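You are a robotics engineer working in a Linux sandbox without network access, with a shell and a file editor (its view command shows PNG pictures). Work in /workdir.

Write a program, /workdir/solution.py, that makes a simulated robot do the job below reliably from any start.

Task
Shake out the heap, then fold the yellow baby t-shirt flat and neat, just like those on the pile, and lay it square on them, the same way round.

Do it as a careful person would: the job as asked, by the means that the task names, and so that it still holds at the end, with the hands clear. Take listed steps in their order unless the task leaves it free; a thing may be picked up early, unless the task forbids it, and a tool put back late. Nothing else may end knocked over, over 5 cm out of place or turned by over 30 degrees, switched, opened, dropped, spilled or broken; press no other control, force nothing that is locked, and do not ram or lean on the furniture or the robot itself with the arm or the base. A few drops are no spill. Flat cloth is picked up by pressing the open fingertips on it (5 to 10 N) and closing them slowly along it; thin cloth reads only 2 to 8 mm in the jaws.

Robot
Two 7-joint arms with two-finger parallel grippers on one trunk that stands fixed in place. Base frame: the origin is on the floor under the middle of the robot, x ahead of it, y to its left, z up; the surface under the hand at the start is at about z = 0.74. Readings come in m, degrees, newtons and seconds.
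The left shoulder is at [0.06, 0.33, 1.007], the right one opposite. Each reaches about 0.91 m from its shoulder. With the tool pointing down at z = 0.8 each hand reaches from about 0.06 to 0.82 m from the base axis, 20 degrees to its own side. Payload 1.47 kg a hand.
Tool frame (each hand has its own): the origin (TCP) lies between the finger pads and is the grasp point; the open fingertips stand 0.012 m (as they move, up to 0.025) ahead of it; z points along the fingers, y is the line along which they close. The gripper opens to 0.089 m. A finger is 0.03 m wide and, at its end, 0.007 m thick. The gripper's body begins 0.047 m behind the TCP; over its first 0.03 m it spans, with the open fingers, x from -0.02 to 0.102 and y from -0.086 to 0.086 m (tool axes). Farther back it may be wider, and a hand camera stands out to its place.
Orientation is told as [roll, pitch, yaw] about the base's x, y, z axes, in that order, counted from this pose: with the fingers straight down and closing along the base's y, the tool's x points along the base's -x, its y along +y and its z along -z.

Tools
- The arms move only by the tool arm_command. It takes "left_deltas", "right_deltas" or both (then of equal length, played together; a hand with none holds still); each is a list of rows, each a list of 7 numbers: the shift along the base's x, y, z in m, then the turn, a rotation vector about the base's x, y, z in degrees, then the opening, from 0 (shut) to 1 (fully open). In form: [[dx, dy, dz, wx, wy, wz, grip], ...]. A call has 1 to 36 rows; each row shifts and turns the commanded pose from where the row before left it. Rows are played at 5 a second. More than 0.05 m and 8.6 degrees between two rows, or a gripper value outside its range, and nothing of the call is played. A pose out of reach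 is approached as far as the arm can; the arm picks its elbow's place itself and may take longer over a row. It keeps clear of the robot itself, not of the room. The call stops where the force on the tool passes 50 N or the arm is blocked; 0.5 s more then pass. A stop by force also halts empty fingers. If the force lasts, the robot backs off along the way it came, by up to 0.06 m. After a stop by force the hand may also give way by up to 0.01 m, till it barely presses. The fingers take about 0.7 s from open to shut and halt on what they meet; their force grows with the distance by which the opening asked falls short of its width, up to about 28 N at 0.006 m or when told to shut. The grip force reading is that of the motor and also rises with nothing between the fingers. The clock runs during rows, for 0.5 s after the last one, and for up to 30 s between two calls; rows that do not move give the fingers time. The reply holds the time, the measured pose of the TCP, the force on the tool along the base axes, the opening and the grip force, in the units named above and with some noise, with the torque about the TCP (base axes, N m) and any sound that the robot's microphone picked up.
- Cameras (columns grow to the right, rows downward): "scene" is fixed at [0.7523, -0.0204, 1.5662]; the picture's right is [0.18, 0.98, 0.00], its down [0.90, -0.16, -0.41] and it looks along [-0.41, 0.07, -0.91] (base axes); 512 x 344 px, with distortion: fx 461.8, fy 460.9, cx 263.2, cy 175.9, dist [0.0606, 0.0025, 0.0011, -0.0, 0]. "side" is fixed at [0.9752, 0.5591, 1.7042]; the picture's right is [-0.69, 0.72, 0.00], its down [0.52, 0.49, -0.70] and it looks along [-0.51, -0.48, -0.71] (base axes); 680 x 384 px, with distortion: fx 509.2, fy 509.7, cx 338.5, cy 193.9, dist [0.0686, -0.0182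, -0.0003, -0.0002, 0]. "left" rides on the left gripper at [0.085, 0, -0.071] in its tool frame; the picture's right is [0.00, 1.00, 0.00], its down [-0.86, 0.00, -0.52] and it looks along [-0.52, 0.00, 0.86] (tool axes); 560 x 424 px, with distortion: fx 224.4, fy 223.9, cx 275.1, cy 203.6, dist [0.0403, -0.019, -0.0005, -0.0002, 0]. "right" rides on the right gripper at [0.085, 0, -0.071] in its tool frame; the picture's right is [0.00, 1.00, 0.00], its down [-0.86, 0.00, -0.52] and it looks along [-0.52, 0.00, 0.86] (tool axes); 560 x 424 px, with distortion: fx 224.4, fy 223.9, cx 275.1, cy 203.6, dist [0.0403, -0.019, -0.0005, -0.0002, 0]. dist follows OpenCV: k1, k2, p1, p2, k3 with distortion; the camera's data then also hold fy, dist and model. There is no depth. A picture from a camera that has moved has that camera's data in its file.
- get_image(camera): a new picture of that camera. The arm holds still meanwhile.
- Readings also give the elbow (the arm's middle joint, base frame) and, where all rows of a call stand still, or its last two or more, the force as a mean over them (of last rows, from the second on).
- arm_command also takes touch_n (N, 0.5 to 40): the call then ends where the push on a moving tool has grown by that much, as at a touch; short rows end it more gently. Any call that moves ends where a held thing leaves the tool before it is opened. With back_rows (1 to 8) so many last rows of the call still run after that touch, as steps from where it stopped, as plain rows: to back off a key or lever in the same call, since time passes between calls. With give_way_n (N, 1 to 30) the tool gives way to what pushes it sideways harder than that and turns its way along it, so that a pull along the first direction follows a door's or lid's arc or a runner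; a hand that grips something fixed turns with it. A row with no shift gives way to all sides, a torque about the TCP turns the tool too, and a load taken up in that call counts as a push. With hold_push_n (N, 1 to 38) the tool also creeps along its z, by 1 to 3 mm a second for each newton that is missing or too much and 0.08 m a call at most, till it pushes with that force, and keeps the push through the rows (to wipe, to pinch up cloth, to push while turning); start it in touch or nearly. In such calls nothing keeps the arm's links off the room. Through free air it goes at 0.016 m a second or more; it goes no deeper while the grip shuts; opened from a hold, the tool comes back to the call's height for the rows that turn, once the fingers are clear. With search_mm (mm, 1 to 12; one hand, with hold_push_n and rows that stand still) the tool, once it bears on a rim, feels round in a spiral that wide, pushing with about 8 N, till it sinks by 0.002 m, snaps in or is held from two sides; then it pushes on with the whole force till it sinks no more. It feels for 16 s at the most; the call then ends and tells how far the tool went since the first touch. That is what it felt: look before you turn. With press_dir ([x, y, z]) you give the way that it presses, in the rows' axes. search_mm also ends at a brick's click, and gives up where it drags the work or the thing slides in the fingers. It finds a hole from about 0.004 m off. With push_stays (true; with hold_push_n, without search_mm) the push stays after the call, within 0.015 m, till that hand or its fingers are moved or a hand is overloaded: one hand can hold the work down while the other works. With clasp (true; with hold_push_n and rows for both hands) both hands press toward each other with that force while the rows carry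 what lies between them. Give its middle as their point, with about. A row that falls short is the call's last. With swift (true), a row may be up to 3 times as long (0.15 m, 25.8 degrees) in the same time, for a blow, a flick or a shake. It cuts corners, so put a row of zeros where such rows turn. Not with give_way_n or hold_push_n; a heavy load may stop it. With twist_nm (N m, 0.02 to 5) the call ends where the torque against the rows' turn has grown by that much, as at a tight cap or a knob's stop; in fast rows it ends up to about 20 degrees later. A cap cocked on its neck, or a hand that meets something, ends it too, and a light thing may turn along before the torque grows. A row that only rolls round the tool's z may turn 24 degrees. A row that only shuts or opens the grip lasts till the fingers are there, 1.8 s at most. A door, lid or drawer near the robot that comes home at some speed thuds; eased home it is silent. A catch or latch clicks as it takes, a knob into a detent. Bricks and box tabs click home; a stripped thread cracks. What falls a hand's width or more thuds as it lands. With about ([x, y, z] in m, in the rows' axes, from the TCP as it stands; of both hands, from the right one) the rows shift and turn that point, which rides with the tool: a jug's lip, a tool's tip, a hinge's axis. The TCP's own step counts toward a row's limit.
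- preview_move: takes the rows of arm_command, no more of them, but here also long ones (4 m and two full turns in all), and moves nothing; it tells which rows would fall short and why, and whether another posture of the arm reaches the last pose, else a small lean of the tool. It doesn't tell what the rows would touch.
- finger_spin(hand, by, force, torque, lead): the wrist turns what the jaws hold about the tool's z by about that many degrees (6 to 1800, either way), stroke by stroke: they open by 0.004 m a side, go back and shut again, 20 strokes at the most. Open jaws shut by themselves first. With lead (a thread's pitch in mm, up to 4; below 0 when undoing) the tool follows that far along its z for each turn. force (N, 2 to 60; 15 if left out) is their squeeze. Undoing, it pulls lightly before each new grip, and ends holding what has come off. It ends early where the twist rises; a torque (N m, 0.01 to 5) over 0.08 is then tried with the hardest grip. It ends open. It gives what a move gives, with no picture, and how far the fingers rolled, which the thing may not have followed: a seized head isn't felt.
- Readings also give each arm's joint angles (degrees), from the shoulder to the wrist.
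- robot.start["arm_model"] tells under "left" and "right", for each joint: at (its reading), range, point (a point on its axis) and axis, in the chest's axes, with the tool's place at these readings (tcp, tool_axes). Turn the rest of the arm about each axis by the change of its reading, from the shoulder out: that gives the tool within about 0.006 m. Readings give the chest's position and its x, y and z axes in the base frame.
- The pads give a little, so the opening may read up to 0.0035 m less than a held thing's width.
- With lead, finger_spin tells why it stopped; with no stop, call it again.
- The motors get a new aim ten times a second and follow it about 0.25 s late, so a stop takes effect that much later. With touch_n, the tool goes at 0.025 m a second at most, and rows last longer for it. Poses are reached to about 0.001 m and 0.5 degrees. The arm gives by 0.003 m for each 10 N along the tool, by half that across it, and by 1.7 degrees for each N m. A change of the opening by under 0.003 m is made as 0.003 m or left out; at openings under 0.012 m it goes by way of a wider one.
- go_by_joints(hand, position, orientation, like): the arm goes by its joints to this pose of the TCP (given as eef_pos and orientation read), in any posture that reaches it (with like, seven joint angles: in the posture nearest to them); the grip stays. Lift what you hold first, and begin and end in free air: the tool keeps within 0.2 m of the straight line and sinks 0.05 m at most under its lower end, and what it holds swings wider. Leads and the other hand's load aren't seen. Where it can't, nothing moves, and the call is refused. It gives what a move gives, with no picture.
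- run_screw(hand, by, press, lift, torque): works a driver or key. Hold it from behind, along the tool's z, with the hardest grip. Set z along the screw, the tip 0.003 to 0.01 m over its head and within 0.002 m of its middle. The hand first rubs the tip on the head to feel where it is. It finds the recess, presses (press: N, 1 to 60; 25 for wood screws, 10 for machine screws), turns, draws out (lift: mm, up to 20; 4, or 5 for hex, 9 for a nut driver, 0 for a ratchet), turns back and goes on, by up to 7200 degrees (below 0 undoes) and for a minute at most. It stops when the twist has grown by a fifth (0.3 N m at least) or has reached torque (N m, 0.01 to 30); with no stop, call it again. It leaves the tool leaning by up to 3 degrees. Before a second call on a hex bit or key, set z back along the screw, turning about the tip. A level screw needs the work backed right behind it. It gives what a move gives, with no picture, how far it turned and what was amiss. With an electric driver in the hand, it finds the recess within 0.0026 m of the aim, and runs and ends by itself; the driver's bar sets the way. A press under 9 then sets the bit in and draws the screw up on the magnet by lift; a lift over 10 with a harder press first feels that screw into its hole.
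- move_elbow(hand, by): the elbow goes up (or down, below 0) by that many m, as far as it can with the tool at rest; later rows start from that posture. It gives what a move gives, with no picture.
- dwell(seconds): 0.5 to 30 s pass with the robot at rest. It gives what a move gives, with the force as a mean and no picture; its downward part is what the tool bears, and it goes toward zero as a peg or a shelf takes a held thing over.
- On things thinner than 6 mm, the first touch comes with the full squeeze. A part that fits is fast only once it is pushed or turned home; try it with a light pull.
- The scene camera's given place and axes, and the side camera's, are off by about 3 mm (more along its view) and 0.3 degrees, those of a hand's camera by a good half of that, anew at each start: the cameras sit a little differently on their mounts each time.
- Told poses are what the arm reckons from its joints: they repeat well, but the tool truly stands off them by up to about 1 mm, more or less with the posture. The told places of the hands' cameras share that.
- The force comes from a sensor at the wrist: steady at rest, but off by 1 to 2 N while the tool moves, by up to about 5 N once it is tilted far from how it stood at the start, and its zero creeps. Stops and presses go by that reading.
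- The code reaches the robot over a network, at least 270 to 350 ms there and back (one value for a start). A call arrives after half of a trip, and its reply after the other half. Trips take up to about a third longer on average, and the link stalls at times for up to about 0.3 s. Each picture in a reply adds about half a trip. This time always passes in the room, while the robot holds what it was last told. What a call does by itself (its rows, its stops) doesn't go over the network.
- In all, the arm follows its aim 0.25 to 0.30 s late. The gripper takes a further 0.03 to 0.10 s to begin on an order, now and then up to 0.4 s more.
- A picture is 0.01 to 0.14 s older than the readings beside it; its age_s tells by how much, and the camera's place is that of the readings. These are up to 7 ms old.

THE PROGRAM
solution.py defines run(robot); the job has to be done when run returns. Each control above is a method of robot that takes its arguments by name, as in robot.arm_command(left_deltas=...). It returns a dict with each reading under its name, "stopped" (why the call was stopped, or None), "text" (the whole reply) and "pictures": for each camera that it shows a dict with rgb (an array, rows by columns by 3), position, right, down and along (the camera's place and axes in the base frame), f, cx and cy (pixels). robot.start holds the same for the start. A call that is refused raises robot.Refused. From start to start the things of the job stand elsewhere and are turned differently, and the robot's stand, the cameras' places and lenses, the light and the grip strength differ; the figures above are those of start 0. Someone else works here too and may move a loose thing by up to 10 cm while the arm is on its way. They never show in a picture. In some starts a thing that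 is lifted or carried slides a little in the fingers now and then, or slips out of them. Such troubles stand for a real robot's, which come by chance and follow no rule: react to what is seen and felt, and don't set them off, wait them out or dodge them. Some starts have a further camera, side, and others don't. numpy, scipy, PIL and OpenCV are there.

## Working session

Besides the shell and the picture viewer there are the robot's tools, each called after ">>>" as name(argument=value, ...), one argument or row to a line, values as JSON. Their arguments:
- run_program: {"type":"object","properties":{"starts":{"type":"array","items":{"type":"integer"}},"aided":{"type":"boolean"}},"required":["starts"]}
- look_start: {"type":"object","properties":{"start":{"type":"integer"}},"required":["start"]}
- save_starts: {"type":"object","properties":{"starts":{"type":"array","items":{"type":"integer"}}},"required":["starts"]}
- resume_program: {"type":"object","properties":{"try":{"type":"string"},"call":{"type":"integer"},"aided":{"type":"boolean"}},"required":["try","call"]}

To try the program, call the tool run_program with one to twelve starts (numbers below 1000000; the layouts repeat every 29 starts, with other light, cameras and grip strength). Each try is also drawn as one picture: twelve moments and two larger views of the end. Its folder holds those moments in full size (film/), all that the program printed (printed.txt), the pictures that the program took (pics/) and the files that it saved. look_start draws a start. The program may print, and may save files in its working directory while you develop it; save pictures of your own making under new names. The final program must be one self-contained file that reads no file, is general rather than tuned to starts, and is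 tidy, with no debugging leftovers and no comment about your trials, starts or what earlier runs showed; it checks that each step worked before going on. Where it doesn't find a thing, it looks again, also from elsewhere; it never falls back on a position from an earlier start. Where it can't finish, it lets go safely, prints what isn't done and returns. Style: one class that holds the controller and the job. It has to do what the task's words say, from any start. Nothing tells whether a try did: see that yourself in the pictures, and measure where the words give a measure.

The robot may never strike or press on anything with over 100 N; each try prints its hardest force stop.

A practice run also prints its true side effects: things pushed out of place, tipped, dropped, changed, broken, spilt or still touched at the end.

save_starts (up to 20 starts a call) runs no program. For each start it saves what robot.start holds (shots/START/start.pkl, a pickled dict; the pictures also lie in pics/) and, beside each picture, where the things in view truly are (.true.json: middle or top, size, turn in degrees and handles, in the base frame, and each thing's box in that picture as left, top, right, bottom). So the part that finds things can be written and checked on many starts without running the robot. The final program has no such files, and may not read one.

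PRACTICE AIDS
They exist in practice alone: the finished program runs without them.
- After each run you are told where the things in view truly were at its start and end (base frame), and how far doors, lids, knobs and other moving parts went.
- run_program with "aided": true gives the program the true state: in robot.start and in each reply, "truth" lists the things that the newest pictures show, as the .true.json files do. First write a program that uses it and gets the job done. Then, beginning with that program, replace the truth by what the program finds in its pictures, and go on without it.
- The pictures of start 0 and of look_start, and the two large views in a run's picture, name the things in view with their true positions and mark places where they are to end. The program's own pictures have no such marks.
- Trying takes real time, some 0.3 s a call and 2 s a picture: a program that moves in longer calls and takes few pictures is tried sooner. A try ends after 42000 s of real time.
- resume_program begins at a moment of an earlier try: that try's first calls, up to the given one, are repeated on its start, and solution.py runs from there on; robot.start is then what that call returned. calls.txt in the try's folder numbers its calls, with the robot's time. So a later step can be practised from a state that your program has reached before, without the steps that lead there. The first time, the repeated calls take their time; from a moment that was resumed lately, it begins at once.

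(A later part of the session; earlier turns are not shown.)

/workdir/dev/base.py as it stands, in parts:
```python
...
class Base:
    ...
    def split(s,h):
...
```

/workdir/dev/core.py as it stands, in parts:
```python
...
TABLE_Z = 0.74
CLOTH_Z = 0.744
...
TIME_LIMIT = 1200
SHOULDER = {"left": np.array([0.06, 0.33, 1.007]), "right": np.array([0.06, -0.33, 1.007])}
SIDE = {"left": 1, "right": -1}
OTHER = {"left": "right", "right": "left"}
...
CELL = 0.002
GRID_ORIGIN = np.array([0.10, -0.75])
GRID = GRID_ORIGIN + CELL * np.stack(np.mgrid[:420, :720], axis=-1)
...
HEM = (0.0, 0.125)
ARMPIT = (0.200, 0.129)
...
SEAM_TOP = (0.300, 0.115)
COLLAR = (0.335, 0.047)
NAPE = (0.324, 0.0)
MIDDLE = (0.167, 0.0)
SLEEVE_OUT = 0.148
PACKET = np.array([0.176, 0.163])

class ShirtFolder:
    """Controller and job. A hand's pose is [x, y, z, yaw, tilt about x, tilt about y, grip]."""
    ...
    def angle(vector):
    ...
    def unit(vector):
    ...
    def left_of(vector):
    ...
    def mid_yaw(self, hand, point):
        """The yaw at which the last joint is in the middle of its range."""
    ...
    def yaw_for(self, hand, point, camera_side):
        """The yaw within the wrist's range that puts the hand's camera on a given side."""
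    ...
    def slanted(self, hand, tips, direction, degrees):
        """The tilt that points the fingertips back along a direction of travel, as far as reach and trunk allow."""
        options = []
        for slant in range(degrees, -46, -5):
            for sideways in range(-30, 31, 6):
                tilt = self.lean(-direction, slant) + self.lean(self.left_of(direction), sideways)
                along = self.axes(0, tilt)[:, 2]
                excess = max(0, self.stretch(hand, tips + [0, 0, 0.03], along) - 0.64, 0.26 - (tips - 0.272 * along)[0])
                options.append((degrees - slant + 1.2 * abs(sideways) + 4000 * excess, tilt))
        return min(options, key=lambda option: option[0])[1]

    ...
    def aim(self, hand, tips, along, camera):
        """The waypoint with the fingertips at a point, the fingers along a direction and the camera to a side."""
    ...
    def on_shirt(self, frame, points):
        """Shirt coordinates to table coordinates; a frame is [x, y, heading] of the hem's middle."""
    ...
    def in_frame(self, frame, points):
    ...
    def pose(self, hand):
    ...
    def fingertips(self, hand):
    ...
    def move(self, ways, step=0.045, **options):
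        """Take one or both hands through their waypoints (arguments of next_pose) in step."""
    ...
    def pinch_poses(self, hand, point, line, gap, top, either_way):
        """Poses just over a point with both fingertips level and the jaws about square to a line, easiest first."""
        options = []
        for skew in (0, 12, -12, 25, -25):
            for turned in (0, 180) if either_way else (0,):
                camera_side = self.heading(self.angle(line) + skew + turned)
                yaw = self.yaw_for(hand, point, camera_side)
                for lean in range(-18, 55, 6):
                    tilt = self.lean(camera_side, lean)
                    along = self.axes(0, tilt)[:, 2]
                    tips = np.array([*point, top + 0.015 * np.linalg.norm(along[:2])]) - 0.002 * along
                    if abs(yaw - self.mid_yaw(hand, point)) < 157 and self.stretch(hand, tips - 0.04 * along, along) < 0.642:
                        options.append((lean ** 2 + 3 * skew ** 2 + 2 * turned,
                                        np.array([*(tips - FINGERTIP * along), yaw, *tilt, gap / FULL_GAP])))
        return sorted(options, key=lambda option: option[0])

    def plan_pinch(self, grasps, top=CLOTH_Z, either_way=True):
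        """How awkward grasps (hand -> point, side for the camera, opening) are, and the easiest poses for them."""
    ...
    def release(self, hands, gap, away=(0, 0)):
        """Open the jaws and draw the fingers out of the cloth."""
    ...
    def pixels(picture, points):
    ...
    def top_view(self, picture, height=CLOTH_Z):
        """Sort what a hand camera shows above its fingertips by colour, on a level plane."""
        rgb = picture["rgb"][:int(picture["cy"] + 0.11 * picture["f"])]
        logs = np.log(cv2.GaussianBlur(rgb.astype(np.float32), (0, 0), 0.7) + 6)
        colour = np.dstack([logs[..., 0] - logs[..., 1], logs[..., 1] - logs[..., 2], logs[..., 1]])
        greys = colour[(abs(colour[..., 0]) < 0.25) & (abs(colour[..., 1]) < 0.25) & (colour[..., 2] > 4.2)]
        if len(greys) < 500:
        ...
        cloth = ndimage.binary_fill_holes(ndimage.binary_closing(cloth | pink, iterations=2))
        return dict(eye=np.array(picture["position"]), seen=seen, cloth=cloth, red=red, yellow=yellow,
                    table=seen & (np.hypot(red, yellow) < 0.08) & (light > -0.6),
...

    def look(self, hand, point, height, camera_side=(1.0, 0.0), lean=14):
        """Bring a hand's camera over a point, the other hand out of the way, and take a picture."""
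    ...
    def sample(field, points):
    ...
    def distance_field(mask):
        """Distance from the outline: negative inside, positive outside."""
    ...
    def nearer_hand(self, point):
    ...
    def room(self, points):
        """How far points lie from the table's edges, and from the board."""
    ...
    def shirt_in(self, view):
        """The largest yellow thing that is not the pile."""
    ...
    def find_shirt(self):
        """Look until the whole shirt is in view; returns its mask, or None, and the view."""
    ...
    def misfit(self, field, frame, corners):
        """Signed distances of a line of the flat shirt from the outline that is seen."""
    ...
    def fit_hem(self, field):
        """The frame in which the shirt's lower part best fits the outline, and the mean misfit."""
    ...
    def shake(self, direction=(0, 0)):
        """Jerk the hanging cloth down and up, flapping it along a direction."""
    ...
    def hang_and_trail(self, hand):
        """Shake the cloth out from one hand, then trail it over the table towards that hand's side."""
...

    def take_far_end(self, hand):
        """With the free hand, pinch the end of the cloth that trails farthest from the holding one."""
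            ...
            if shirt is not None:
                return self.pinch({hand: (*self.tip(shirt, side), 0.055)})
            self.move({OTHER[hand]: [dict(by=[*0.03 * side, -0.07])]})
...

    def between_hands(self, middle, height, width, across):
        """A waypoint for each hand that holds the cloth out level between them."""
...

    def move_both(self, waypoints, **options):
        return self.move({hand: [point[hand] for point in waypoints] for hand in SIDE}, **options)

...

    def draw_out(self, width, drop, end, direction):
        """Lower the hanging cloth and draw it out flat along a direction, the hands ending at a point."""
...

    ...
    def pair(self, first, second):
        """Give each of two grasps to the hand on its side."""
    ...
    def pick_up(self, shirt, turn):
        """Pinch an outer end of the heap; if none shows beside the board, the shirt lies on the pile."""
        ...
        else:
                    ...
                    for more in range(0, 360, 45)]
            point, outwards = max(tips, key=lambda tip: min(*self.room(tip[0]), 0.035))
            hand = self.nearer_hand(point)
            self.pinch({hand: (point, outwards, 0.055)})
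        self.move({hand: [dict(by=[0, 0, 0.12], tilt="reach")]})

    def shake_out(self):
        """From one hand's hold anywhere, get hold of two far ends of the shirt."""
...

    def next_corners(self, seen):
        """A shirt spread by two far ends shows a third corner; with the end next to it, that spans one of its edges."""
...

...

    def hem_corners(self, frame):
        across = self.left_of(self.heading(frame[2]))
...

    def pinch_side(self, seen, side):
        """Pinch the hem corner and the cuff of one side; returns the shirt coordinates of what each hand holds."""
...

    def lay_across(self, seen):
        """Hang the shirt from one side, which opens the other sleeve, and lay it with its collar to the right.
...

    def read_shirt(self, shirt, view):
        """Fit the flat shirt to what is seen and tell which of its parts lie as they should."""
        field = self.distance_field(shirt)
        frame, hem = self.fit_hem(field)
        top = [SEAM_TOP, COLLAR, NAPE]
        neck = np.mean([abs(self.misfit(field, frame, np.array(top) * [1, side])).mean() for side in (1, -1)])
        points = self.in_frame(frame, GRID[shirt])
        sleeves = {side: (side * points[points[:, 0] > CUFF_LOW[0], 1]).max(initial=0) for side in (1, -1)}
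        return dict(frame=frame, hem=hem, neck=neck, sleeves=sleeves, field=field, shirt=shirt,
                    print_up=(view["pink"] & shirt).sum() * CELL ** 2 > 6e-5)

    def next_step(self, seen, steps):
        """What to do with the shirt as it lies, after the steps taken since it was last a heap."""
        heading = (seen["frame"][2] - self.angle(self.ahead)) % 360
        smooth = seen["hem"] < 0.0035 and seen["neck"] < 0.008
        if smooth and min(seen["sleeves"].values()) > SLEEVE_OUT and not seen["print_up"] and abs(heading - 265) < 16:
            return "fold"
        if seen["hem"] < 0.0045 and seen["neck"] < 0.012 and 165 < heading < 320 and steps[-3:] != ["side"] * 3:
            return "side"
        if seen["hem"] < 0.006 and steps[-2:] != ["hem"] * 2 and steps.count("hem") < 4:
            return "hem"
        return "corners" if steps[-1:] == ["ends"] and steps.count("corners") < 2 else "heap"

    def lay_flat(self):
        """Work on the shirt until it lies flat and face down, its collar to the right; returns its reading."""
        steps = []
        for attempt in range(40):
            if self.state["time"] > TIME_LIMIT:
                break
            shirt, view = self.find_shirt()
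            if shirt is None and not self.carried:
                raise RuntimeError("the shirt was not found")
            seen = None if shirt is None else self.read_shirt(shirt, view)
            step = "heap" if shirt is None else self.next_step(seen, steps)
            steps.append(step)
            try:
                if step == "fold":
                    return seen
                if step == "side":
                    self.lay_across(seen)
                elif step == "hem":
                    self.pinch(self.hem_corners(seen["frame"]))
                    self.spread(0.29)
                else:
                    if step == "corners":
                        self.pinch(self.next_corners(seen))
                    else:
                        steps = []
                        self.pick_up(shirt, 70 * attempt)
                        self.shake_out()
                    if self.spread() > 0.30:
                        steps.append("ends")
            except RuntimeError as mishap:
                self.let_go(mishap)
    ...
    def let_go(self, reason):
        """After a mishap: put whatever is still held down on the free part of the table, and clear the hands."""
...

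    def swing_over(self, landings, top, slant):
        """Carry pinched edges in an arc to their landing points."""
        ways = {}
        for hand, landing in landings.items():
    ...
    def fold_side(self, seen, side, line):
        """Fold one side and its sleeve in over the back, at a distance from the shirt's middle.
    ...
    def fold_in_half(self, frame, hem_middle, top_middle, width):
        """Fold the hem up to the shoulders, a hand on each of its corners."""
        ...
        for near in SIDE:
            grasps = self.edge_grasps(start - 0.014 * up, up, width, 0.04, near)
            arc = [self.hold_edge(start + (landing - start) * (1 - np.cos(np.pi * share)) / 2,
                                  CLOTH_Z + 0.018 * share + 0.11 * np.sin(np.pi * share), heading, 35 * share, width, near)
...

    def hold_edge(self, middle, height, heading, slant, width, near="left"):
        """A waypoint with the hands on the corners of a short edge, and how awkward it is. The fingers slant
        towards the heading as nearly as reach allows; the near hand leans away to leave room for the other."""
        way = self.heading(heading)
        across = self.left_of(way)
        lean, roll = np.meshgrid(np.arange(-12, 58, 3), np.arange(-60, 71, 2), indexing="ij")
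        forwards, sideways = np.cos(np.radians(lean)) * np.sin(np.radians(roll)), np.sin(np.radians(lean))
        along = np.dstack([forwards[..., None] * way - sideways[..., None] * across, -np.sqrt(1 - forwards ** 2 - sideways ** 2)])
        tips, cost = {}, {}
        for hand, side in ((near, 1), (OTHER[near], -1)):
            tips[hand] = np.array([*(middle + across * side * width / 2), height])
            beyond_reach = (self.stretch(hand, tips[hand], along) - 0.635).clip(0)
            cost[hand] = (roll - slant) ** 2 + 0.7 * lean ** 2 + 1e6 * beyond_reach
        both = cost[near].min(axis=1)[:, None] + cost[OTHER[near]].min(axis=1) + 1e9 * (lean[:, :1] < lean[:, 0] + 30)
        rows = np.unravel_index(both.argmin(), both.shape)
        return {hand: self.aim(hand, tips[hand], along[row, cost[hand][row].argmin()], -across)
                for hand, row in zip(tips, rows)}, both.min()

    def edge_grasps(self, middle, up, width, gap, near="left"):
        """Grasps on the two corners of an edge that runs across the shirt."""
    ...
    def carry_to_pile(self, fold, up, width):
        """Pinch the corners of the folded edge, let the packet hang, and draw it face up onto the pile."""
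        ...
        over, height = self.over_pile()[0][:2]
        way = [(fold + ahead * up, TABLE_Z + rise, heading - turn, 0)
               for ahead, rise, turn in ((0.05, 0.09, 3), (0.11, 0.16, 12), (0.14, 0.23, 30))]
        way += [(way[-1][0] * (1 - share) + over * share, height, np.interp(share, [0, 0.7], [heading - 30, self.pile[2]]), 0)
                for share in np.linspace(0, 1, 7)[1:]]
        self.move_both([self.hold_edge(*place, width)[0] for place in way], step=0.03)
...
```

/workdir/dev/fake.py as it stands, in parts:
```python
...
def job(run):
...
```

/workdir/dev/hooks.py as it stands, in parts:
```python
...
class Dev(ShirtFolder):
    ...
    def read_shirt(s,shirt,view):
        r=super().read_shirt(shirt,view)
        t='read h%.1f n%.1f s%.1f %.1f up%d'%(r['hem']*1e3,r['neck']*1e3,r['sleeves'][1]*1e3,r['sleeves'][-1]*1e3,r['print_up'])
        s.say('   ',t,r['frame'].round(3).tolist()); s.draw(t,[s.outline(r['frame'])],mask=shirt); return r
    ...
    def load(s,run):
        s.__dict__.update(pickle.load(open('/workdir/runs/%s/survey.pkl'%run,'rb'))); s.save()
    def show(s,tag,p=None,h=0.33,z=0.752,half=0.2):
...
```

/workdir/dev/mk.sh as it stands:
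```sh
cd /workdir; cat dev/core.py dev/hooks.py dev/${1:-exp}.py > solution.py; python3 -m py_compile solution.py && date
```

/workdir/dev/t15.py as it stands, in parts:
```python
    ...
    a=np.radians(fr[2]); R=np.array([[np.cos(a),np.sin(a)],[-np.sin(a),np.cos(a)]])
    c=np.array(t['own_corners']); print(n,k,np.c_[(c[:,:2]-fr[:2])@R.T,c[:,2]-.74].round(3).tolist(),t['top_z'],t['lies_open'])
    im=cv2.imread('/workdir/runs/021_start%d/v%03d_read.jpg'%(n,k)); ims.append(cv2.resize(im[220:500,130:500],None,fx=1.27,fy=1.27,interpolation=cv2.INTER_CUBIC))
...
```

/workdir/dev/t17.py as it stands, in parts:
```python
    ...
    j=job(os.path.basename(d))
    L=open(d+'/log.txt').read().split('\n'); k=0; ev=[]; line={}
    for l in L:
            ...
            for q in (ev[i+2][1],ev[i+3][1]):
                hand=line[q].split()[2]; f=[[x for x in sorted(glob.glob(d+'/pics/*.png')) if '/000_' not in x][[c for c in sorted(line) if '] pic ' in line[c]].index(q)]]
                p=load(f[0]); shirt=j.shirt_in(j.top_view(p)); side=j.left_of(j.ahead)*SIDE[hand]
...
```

View /workdir/viz/a.jpg

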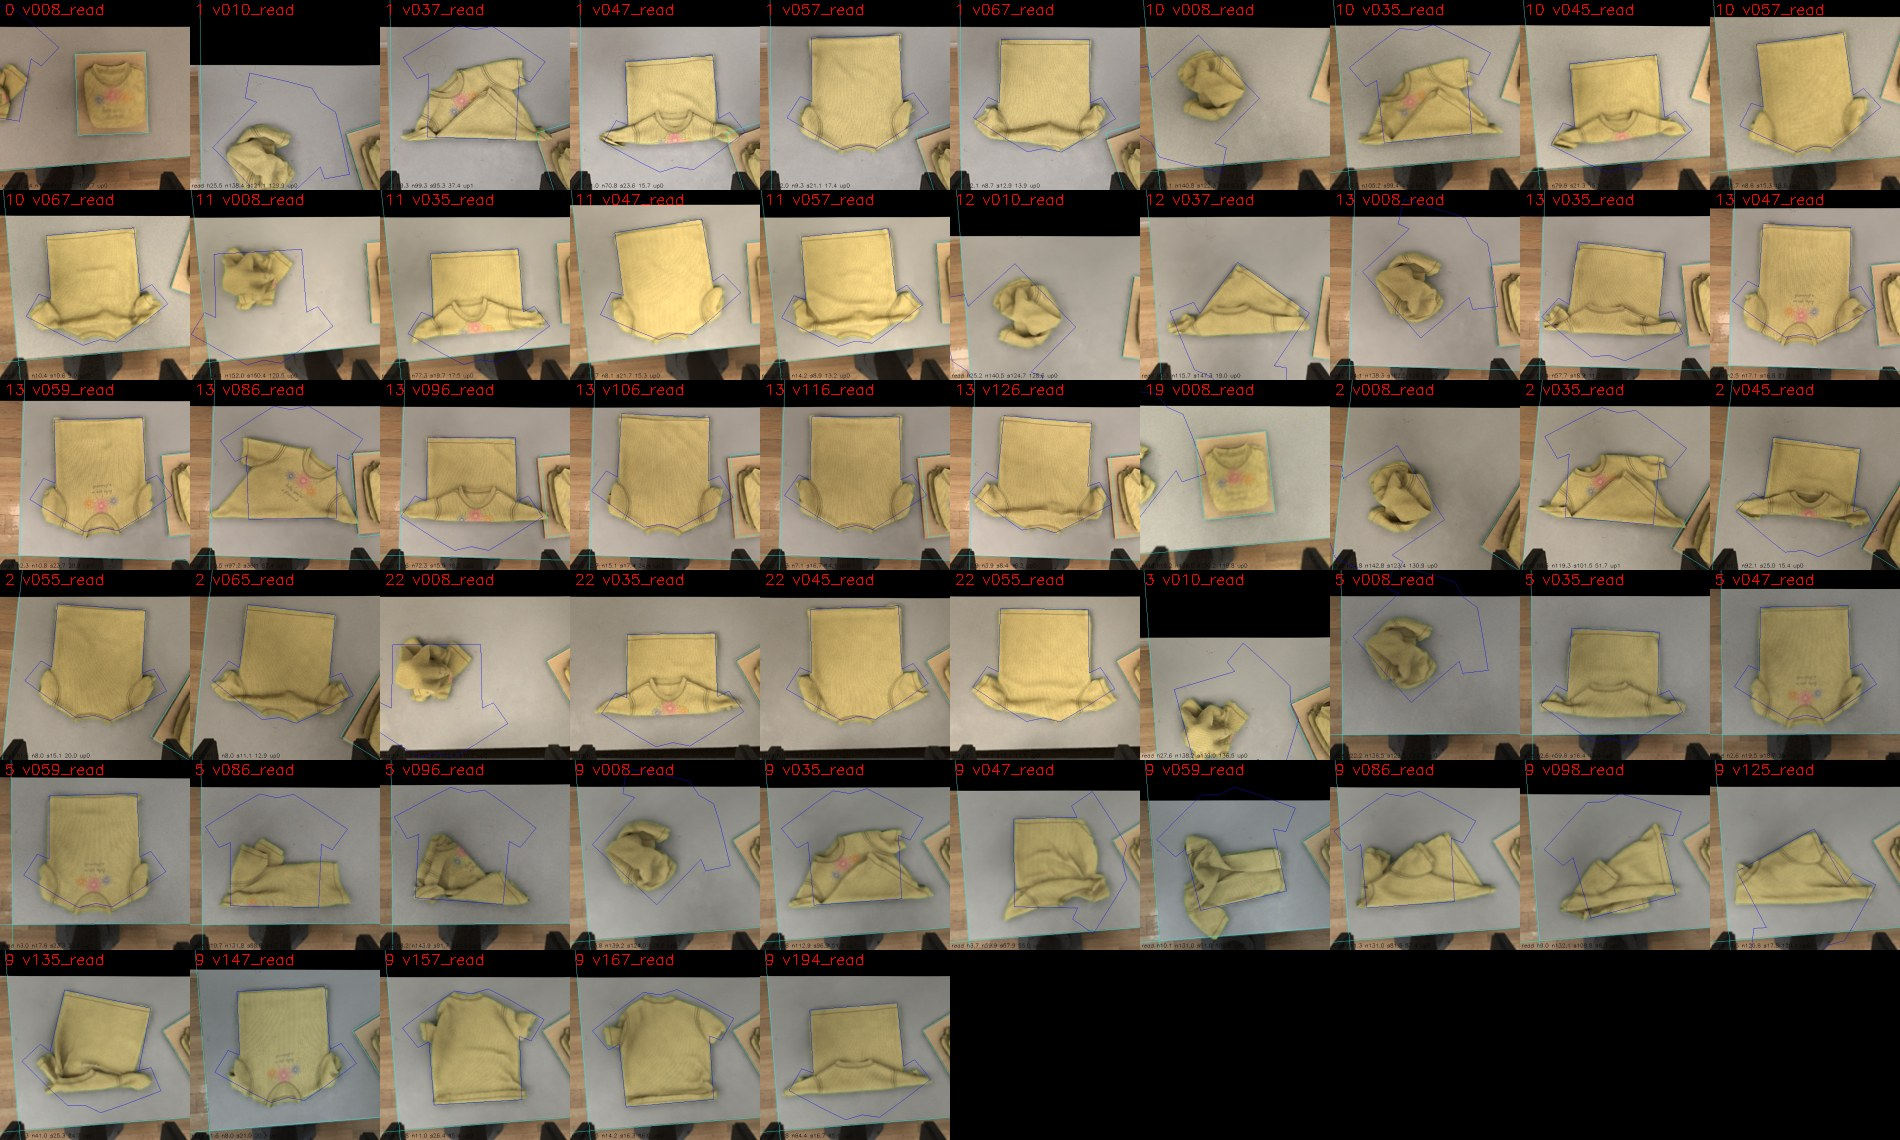

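```bash
cd /workdir/dev; cp core.py core_021.py; cat > ed.py <<'E'
import re
class Ed:
    def __init__(s,f='/workdir/dev/core.py'): s.f=f; s.s=open(f).read()
    def span(s,name):
        m=re.search(r'(    @staticmethod\n)?    def %s\('%name,s.s); assert m,name
        n=re.compile(r'\n\n(    @staticmethod|    def |    # ---|\ndef )|\Z').search(s.s,m.end()); return m.start(),n.start()
    def put(s,name,text): a,b=s.span(name); s.s=s.s[:a]+text.strip('\n')+s.s[b:]
    def drop(s,name): a,b=s.span(name); s.s=s.s[:a]+s.s[b+2:]
    def get(s,name): a,b=s.span(name); return s.s[a:b]
    def after(s,name,text): a,b=s.span(name); s.s=s.s[:b]+'\n\n'+text.strip('\n')+s.s[b:]
    def sub(s,a,b): assert s.s.count(a)==1,(a,s.s.count(a)); s.s=s.s.replace(a,b)
    def save(s): open(s.f,'w').write(s.s)
E
python3 - <<'E'
from ed import Ed
e=Ed()
e.sub("SLEEVE_OUT = 0.148\n","")
e.sub("""                excess = max(0, self.stretch(hand, tips + [0, 0, 0.03], along) - 0.64, 0.26 - (tips - 0.272 * along)[0])
                options.append((degrees - slant + 1.2 * abs(sideways) + 4000 * excess, tilt))
""","""                options.append((degrees - slant + 1.2 * abs(sideways) + 4000 * self.strain(hand, tips, along), tilt))
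""")
e.after('stretch','''
    def strain(self, hand, tips, along):
        """By how much the arm would be too straight or too bent, or its wrist too near the trunk."""
        stretch = self.stretch(hand, tips, along)
        return (stretch - 0.635).clip(0) + 0.3 * (0.27 - stretch).clip(0) + (0.26 - (tips - 0.272 * along)[..., 0]).clip(0)
''')
e.sub("""                    if abs(yaw - self.mid_yaw(hand, point)) < 157 and self.stretch(hand, tips - 0.04 * along, along) < 0.642:
""","""                    stretch = max(self.stretch(hand, tips + depth * along, along) for depth in (-0.04, 0.005))
                    if abs(yaw - self.mid_yaw(hand, point)) < 157 and stretch < 0.642:
""")
e.put('tip','''
    def rim(self, shirt):
        """The points of the outline, and how blunt it is at each: 0.25 at a square corner, 0.5 along a straight edge."""
        points = GRID[shirt & ~ndimage.binary_erosion(shirt)]
        return points, self.sample(ndimage.gaussian_filter(shirt.astype(float), 0.022 / CELL), points).clip(0.25)

    def grasp_at(self, shirt, end, direction=0):
        """A grasp just inside a point of the outline: where, which way the cloth's end points, and the opening."""
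        points = GRID[shirt]
        outwards = self.unit(end - points[np.linalg.norm(points - end, axis=1) < 0.05].mean(axis=0))
        return end - 0.019 * outwards, self.unit(outwards + direction), 0.052

    def tip(self, shirt, direction, sharpness=0.05):
        """A grasp on the outermost end of the cloth in a direction, with a liking for sharp corners."""
        rim, bluntness = self.rim(shirt)
        return self.grasp_at(shirt, rim[(rim @ direction - sharpness * bluntness).argmax()], direction)
''')
e.sub("def take_far_end(self, hand):","def take_far_end(self, hand, sharpness):")
e.sub("return self.pinch({hand: (*self.tip(shirt, side), 0.055)})","return self.pinch({hand: self.tip(shirt, side, sharpness)})")
hold_edge='''
    def hold_edge(self, middle, height, heading, slant, width, near="left"):
        """A waypoint with the hands on the corners of an edge, and how awkward it is. The fingers slant towards
        the heading as nearly as reach allows; the near hand leans away to leave room for the other arm."""
        way, far = self.heading(heading), OTHER[near]
        across = self.left_of(way)
        lean, roll = np.meshgrid(np.arange(-15, 58, 3), np.arange(-60, 71, 2), indexing="ij")
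        forwards, sideways = np.cos(np.radians(lean)) * np.sin(np.radians(roll)), np.sin(np.radians(lean))
        along = np.dstack([forwards[..., None] * way - sideways[..., None] * across, -np.sqrt(1 - forwards ** 2 - sideways ** 2)])
        tips = {hand: np.array([*(middle + across * side * width / 2), height]) for hand, side in ((near, 1), (far, -1))}
        cost = {hand: (roll - slant) ** 2 + 0.7 * lean ** 2 + 1e6 * self.strain(hand, tips[hand], along) for hand in tips}
        beside_far_arm = SIDE[near] * self.left_of(self.unit((tips[far] - SHOULDER[far])[:2]))
        cost[near] += 3e5 * (0.15 - (tips[near] - 0.272 * along - SHOULDER[far])[..., :2] @ beside_far_arm).clip(0) ** 2
        too_close = lean[:, :1] < lean[:, 0] + np.interp(width, [0.13, 0.21], [30, 0])
        both = cost[near].min(axis=1)[:, None] + cost[far].min(axis=1) + 1e9 * too_close
        rows = np.unravel_index(both.argmin(), both.shape)
        return {hand: self.aim(hand, tips[hand], along[row, cost[hand][row].argmin()], -across)
                for hand, row in zip(tips, rows)}, both.min()
'''
eg=e.get('edge_grasps'); mb=e.get('move_both')
for n in('hold_edge','edge_grasps','move_both','between_hands','hold_up','draw_out','hem_corners','lay_across'): e.drop(n)
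e.after('release',hold_edge+'\n'+eg+'\n\n'+mb)
e.put('spread','''
    def pull_taut(self, widest):
        """Part the hands until the cloth between them is taut; returns how wide it is then held."""
        span = self.fingertips("left") - self.fingertips("right")
        stretch = np.clip((widest - np.linalg.norm(span)) / 2, 0.002, 0.11)
        self.move({hand: [dict(by=self.unit(span) * side * stretch)] for hand, side in SIDE.items()}, touch_n=1.8)
        self.move({hand: [dict(by=self.unit(span) * side * -0.003)] for hand, side in SIDE.items()})
        return np.linalg.norm(self.fingertips("left") - self.fingertips("right"))

    def spread(self):
        """Lift the shirt by the two ends that are held, stretch it, shake it and draw it out towards the robot."""
        left, right = self.fingertips("left")[:2], self.fingertips("right")[:2]
        width, across = max(np.linalg.norm(left - right) - 0.02, 0.2), self.left_of(self.ahead)
        turn = (self.angle(across) - self.angle(left - right) + 180) % 360 - 180

        def held_at(middle, height, askew=0):
            half = self.heading(self.angle(across) - askew) * width / 2
            return {hand: dict(tips=np.array([*(middle + side * half), TABLE_Z + height]), tilt="reach")
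                    for hand, side in SIDE.items()}

        way = [held_at((left + right) / 2 * rest + (self.spot - 0.04 * self.ahead) * (1 - rest), height, askew * turn)
               for rest, height, askew in ((0.5, 0.15, 0.9), (0.15, 0.30, 0.45), (0, 0.44, 0))]
        for hand, side in SIDE.items():
            now, yaw = self.pose(hand)[3], self.yaw_for(hand, way[-1][hand]["tips"], across * side)
            yaw -= 180 * side * ((yaw - now - turn) * side > 120)
            way[1][hand]["yaw"], way[2][hand]["yaw"] = now + 0.55 * (yaw - now), yaw
        self.move_both(way, step=0.06)
        width = self.pull_taut(0.45)
        self.shake(-self.ahead)
        self.move_both([held_at(self.spot + depth * self.ahead, height) for depth, height in
                        ((0.14, 0.275), (0.14, 0.275), (0.015, 0.125), (-0.09, 0.03), (-0.13, 0.014))])
        self.release(SIDE, 0.03, -0.015 * self.ahead)

    def lay_by_hem(self, frame, turn_over):
        """Shake the shirt from the corners of its hem and draw it out flat, on the same face or on the other.
        Its collar comes to point towards the robot or, with the hands the other way round, to the right."""
        up, straight = self.heading(frame[2]), self.angle(self.ahead)
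        left_side = np.sign(up @ self.ahead + (0.3 if turn_over else -0.3))
        if (left_side > 0) == turn_over:
            near, last, middle = "left", straight + np.clip(30 - 80 * self.spot[1], 15, 35), self.spot - 0.025 * self.ahead
        else:
            near, last, middle = "right", straight + 90, self.spot - 0.02 * self.ahead - [0, np.clip(0.3 * self.spot[1], -0.02, 0.02)]
        facing = 90 - 90 * SIDE[near]
        first = facing + (self.angle(up * left_side) + 180) % 360 - 180
        hem, width = self.on_shirt(frame, (0.014, 0)), 0.216
        self.pinch(self.edge_grasps(hem, -self.heading(first), width, 0.045, near), either_way=False)

        aloft, way = self.spot - 0.04 * self.ahead, self.heading(last)
        self.move_both([self.hold_edge(hem * rest + aloft * (1 - rest), TABLE_Z + height, facing + askew * (first - facing), 0,
                                       width - 0.005, near)[0]
                        for rest, height, askew in ((0.5, 0.15, 0.9), (0.15, 0.30, 0.45), (0, 0.42, 0))], step=0.06)
        width = self.pull_taut(0.25)
        self.shake(way)
        start, end = middle - 0.18 * way, middle + 0.15 * way
        places = [(aloft + share * (start - aloft), 0.42 - 0.05 * share, facing + share * (last - facing), 0)
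                  for share in (0.25, 0.5, 0.75, 1)]
        places += [(start, 0.345, last, 0), (start + 0.16 * way, 0.16, last, 0), (end - 0.03 * way, 0.03, last, -25), (end, 0.014, last, -25)]
        self.move_both([self.hold_edge(place, TABLE_Z + height, heading, slant, width, near)[0]
                        for place, height, heading, slant in places])
        self.release(SIDE, 0.03, 0.015 * way)
''')
e.sub("""            point, outwards = max(tips, key=lambda tip: min(*self.room(tip[0]), 0.035))
            hand = self.nearer_hand(point)
            self.pinch({hand: (point, outwards, 0.055)})
""","""            grasp = max(tips, key=lambda tip: min(*self.room(tip[0]), 0.035))
            hand = self.nearer_hand(grasp[0])
            self.pinch({hand: grasp})
""")
e.put('shake_out','''
    def shake_out(self, passes):
        """Pass the shirt from hand to hand by its farthest end, which leads to its two cuffs."""
        hand, = self.holding
        for to_go in reversed(range(passes)):
            self.hang_and_trail(hand)
            self.take_far_end(OTHER[hand], 0.3 if to_go else 0.1)
            if to_go:
                self.release([hand], 0.07)
            hand = OTHER[hand]
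''')
e.put('next_corners','''
    def find_cuffs(self, shirt):
        """A shirt spread by a cuff and a corner of its hem may show its other cuff: grasps on the two cuffs, or None."""
        across = self.left_of(self.ahead)
        ends = [self.tip(shirt, self.unit(across * side - 0.4 * self.ahead)) for side in (1, -1)]
        rim, bluntness = self.rim(shirt)
        detour = sum(np.linalg.norm(rim - end[0], axis=1) for end in ends)
        free = self.grasp_at(shirt, rim[(detour + 0.5 * rim @ self.ahead - 0.3 * bluntness).argmax()])
        distances = [np.linalg.norm(end[0] - free[0]) for end in ends]
        if min(distances) < 0.08 or max(distances) < 0.27:
            return None
        return self.pair(free, ends[np.argmax(distances)])
''')
ps=e.get('pinch_side'); e.drop('pinch_side')
e.sub('    def swing_over(',ps+'\n\n    def swing_over(')
e.put('read_shirt','''
    def read_shirt(self, shirt, view):
        """Fit the flat shirt to what is seen: its frame, and how far its lower and its upper outline are off."""
        field = self.distance_field(shirt)
        frame, hem = self.fit_hem(field)
        parts = [np.array(part) * [1, side] for part in ([SEAM_TOP, COLLAR, NAPE], [(0.17, ARMPIT[1]), HEM, (0, 0)]) for side in (1, -1)]

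        def misfits(frame, count=4):
            return np.concatenate([self.misfit(field, frame, part) for part in parts[:count]])

        if abs(misfits(frame, 2)).mean() < 0.015:
            frame = optimize.least_squares(misfits, frame, loss="soft_l1", f_scale=0.003, x_scale=[0.01, 0.01, 3]).x
        return dict(frame=frame, hem=hem, body=abs(misfits(frame)).mean(), neck=abs(misfits(frame, 2)).mean(), shirt=shirt,
                    print_up=(view["pink"] & shirt).sum() * CELL ** 2 > 6e-5)
''')
e.put('next_step','''
    def next_step(self, seen, steps):
        """What to do with the shirt as it lies, after the steps taken since it was last a heap."""
        heading = (seen["frame"][2] - self.angle(self.ahead)) % 360
        lays = steps.count("hem") + steps.count("turn over")
        if seen["body"] < 0.0045 and seen["neck"] < 0.007 and not seen["print_up"] and 180 < heading < 285:
            return "fold"
        if seen["hem"] < 0.006 and seen["neck"] < 0.02 and lays < 3:
            return "turn over" if seen["print_up"] else "hem"
        if seen["hem"] < 0.0045 and lays < 2:
            return "hem"
        if steps == ["heap"] and self.find_cuffs(seen["shirt"]):
            return "cuffs"
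        return "hem" if seen["hem"] < 0.006 and lays == 0 else "heap"
''')
e.put('lay_flat','''
    def lay_flat(self):
        """Work on the shirt until it lies flat and face down; returns its reading."""
        steps = []
        for attempt in range(30):
            if self.state["time"] > TIME_LIMIT:
                break
            shirt, view = self.find_shirt()
            if shirt is None and not self.carried:
                raise RuntimeError("the shirt was not found")
            seen = None if shirt is None else self.read_shirt(shirt, view)
            step = "heap" if shirt is None else self.next_step(seen, steps)
            if step == "fold":
                return seen
            try:
                if step == "heap":
                    steps = []
                    self.pick_up(shirt, 70 * attempt)
                    self.shake_out(3 if attempt else 2)
                    self.spread()
                steps.append(step)
                if step == "cuffs":
                    self.pinch(self.find_cuffs(shirt))
                    self.spread()
                elif step != "heap":
                    self.lay_by_hem(seen["frame"], step == "turn over")
            except RuntimeError as mishap:
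                self.let_go(mishap)
        raise RuntimeError("the shirt could not be laid flat")
''')
e.sub("""        way = [(fold + ahead * up, TABLE_Z + rise, heading - turn, 0)
               for ahead, rise, turn in ((0.05, 0.09, 3), (0.11, 0.16, 12), (0.14, 0.23, 30))]
        way += [(way[-1][0] * (1 - share) + over * share, height, np.interp(share, [0, 0.7], [heading - 30, self.pile[2]]), 0)
""","""        way = [(fold + ahead * up, TABLE_Z + rise, heading + turned * (self.pile[2] - heading), 0)
               for ahead, rise, turned in ((0.05, 0.09, 0.03), (0.11, 0.16, 0.13), (0.14, 0.23, 0.33))]
        way += [(way[-1][0] * (1 - share) + over * share, height, np.interp(share, [0, 0.7], [way[-1][2], self.pile[2]]), 0)
""")
e.save()
h=Ed('hooks.py')
h.sub("t='read h%.1f n%.1f s%.1f %.1f up%d'%(r['hem']*1e3,r['neck']*1e3,r['sleeves'][1]*1e3,r['sleeves'][-1]*1e3,r['print_up'])","t='read h%.1f b%.1f n%.1f up%d'%(r['hem']*1e3,r['body']*1e3,r['neck']*1e3,r['print_up'])")
h.save()
E
cat > t18.py <<'E'
# dry run of the steps on the pictures of a batch
from t10 import *
import re,traceback
batch=sys.argv[1]; ims=[]
for d in sorted(glob.glob('/workdir/runs/%s'%batch)):
    j=job(os.path.basename(d)); n=d.split('start')[1]
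    L=open(d+'/log.txt').read().split('\n'); pics=[x for x in sorted(glob.glob(d+'/pics/*.png')) if '/000_' not in x]
    P=[i for i,l in enumerate(L) if '] pic ' in l]
    for f,i in zip(pics,P):
        if 'read h' not in L[i+1]: continue
        k=int(L[i][1:L[i].index(']')])
        if k<20 or k>125: continue
        p=load(f); v=j.top_view(p); sh=j.shirt_in(v); r=j.read_shirt(sh,v); st=j.next_step(r,['heap'])
        u,w=j.pixels(p,np.dstack([GRID,np.full(GRID.shape[:2],0.744)])); im=cv2.remap(np.ascontiguousarray(p['rgb'][:,:,::-1]),u.astype('f4'),w.astype('f4'),1)
        px=lambda q:tuple(int(x) for x in ((q-GRID_ORIGIN)/CELL)[::-1])
        got=[]
        def pinch(g,top=CLOTH_Z,drift=(0,0),either_way=True):
            got.append((g,j.plan_pinch(g,top,either_way)[0])); return ShirtFolder.pinch(j,g,top,drift,either_way)
        j.pinch=pinch; j.robot.verbose=False; j.holding=set(); j.change_posture=lambda *a:None; j.picture=lambda h:p; j.follow_pile=lambda *a:None
        j.look(j.nearer_hand(j.spot),j.spot,0.48); err=''
        try:
            if st=='cuffs': j.pinch(j.find_cuffs(sh)); j.spread()
            elif st in('hem','turn over'): j.lay_by_hem(r['frame'],st!='hem')
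            elif st=='fold':
                j.fold_side(r,-1,.081); j.look('left',j.spot,.38); j.fold_side(r,1,.081); j.look('right',j.spot,.38); j.fold_in_half(r['frame'],0,0,.158)
                j.carry_to_pile(j.on_shirt(r['frame'],(0.16,0)),j.heading(r['frame'][2]),0.13)
        except RuntimeError as e:
            err=str(e); print(n,k,st,e,[f.name for f in traceback.extract_tb(e.__traceback__)])
        for g,c in got[:2]:
          for h,g in g.items(): cv2.line(im,px(g[0]+j.left_of(g[1])*g[2]/2),px(g[0]-j.left_of(g[1])*g[2]/2),(0,0,255) if h=='right' else (255,0,0),2)
        a,b=px(j.spot); im=cv2.resize(im[b-115:b+115,a-115:a+115][::-1,::-1].copy(),(170,170),interpolation=cv2.INTER_AREA)
        cv2.putText(im,'%s@%d %s %s'%(n,k,st[:5],'ERR'*bool(err)),(2,12),0,0.4,(0,0,255),1)
        cv2.putText(im,'h%.1f b%.1f n%.1f c%.0f'%(r['hem']*1e3,r['body']*1e3,r['neck']*1e3,max([c for g,c in got]+[0])),(2,166),0,0.38,(255,255,255),1); ims.append(im)
ims+=[ims[0]*0]*(-len(ims)%11)
cv2.imwrite('/workdir/viz/a.jpg',np.vstack([np.hstack(ims[i:i+11]) for i in range(0,len(ims),11)]),[1,90])
E
time python3 t18.py '021_*'
```

```text
11 53 fold the hands would meet ['<module>', 'look', 'travel', 'move']
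real	0m27.520s
user	0m27.696s
sys	0m0.187s
```

View /workdir/viz/a.jpg

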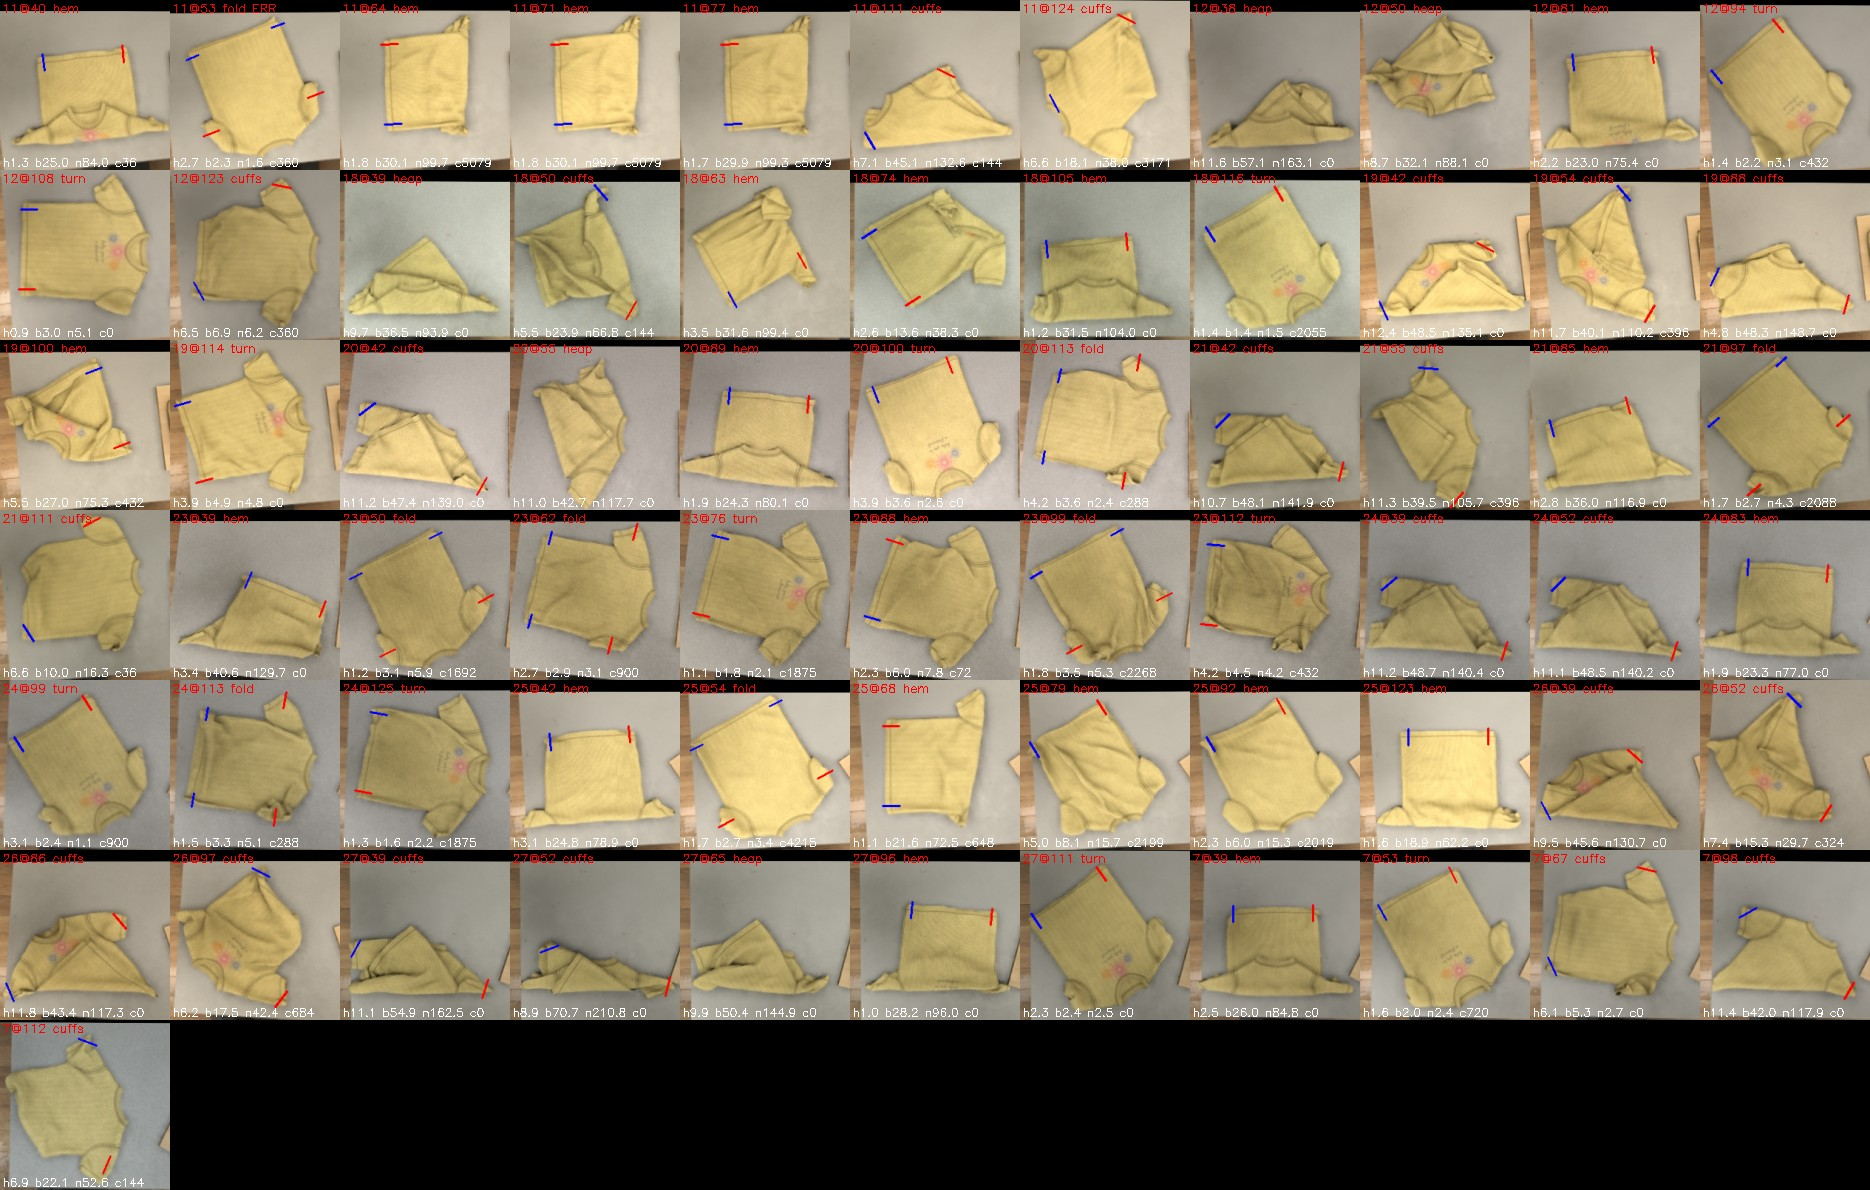

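```bash
cd /workdir/dev; sed -i 's/seen=seen, cloth=cloth, red=red, yellow=yellow,/seen=seen, cloth=cloth, red=red, yellow=yellow, light=light,/' core.py; ls -d ../runs/*/pics | cut -d/ -f3 | tr '\n' ' '; cat > t19.py <<'E'
from t10 import *
cases=[]
for d in sorted(glob.glob('/workdir/runs/009_*')+glob.glob('/workdir/runs/012_*')+glob.glob('/workdir/runs/02[0-9]_*')):
    try: j=job(os.path.basename(d))
    except Exception as e: continue
    L=open(d+'/log.txt').read().split('\n')[:3000]; pics=[x for x in sorted(glob.glob(d+'/pics/*.png'),key=lambda f:int(f.split('/')[-1].split('_')[0])) if '/000_' not in x]
    P=[i for i,l in enumerate(L) if '] pic ' in l]
    for f,i in zip(pics,P):
        if 'read h' not in L[i+1] or '{' not in L[i]: continue
        if float(L[i+1].split()[1][1:])>6 and '021' in d: continue
        p=load(f); v=j.top_view(p); sh=j.shirt_in(v)
        if sh is None: continue
        r=j.read_shirt(sh,v)
        if r['hem']>0.0045 or r['neck']<0.03 or abs(r['frame'][2]%360-180)>25: continue
        c=np.array(eval(L[i][L[i].index('{'):])['own_corners']); c=j.in_frame(r['frame'],c[:,:2])
        if abs(c[:2,0]).max()>0.03: continue
        g=j.on_shirt(r['frame'],np.stack(np.mgrid[0.05:0.27:CELL,-0.07:0.07:CELL],-1))
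        cases.append((d.split('/')[-1].replace('start','')+L[i].split()[0],c[0,1]>0,{k:j.sample(v[k].astype(float),g) for k in('red','yellow','light','pink','cloth')}))
pickle.dump(cases,open('/tmp/face.pkl','wb')); print(len(cases))
E
python3 t19.py; cat > t20.py <<'E'
from t10 import *
ims=[]
for name,up,c in sorted(pickle.load(open('/tmp/face.pkl','rb')),key=lambda c:c[1]):
    l=c['light']-np.median(c['light'][:40]); y=c['yellow']/np.median(c['yellow'][:40])
    im=np.vstack([np.dstack([np.exp(l-c['yellow']),np.exp(l),np.exp(l+c['red'])])*170,np.dstack([(y-0.6)*400]*3)[50:]]).clip(0,255).astype('u1')
    im=cv2.resize(im,None,fx=1.9,fy=1.9); cv2.putText(im,name+' U'*int(up),(2,12),0,0.4,(0,0,255),1); ims.append(im)
ims+=[ims[0]*0]*(-len(ims)%14)
cv2.imwrite('/workdir/viz/a.jpg',np.vstack([np.hstack(ims[i:i+14]) for i in range(0,len(ims),14)]),[1,90])
E
python3 t20.py
```

```text
010_start9 011_start22 012_start12 012_start17 012_start2 012_start22 012_start24 012_start9 013_start9 014_start9 015_start9 016_start9 017_start9 018_start9 019_start22 020_start10 020_start11 020_start12 020_start14 020_start15 020_start16 020_start19 020_start24 020_start4 020_start6 020_start7 020_start8 021_start11 021_start12 021_start18 021_start19 021_start20 021_start21 021_start23 021_start24 021_start25 021_start26 021_start27 021_start7 20
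```

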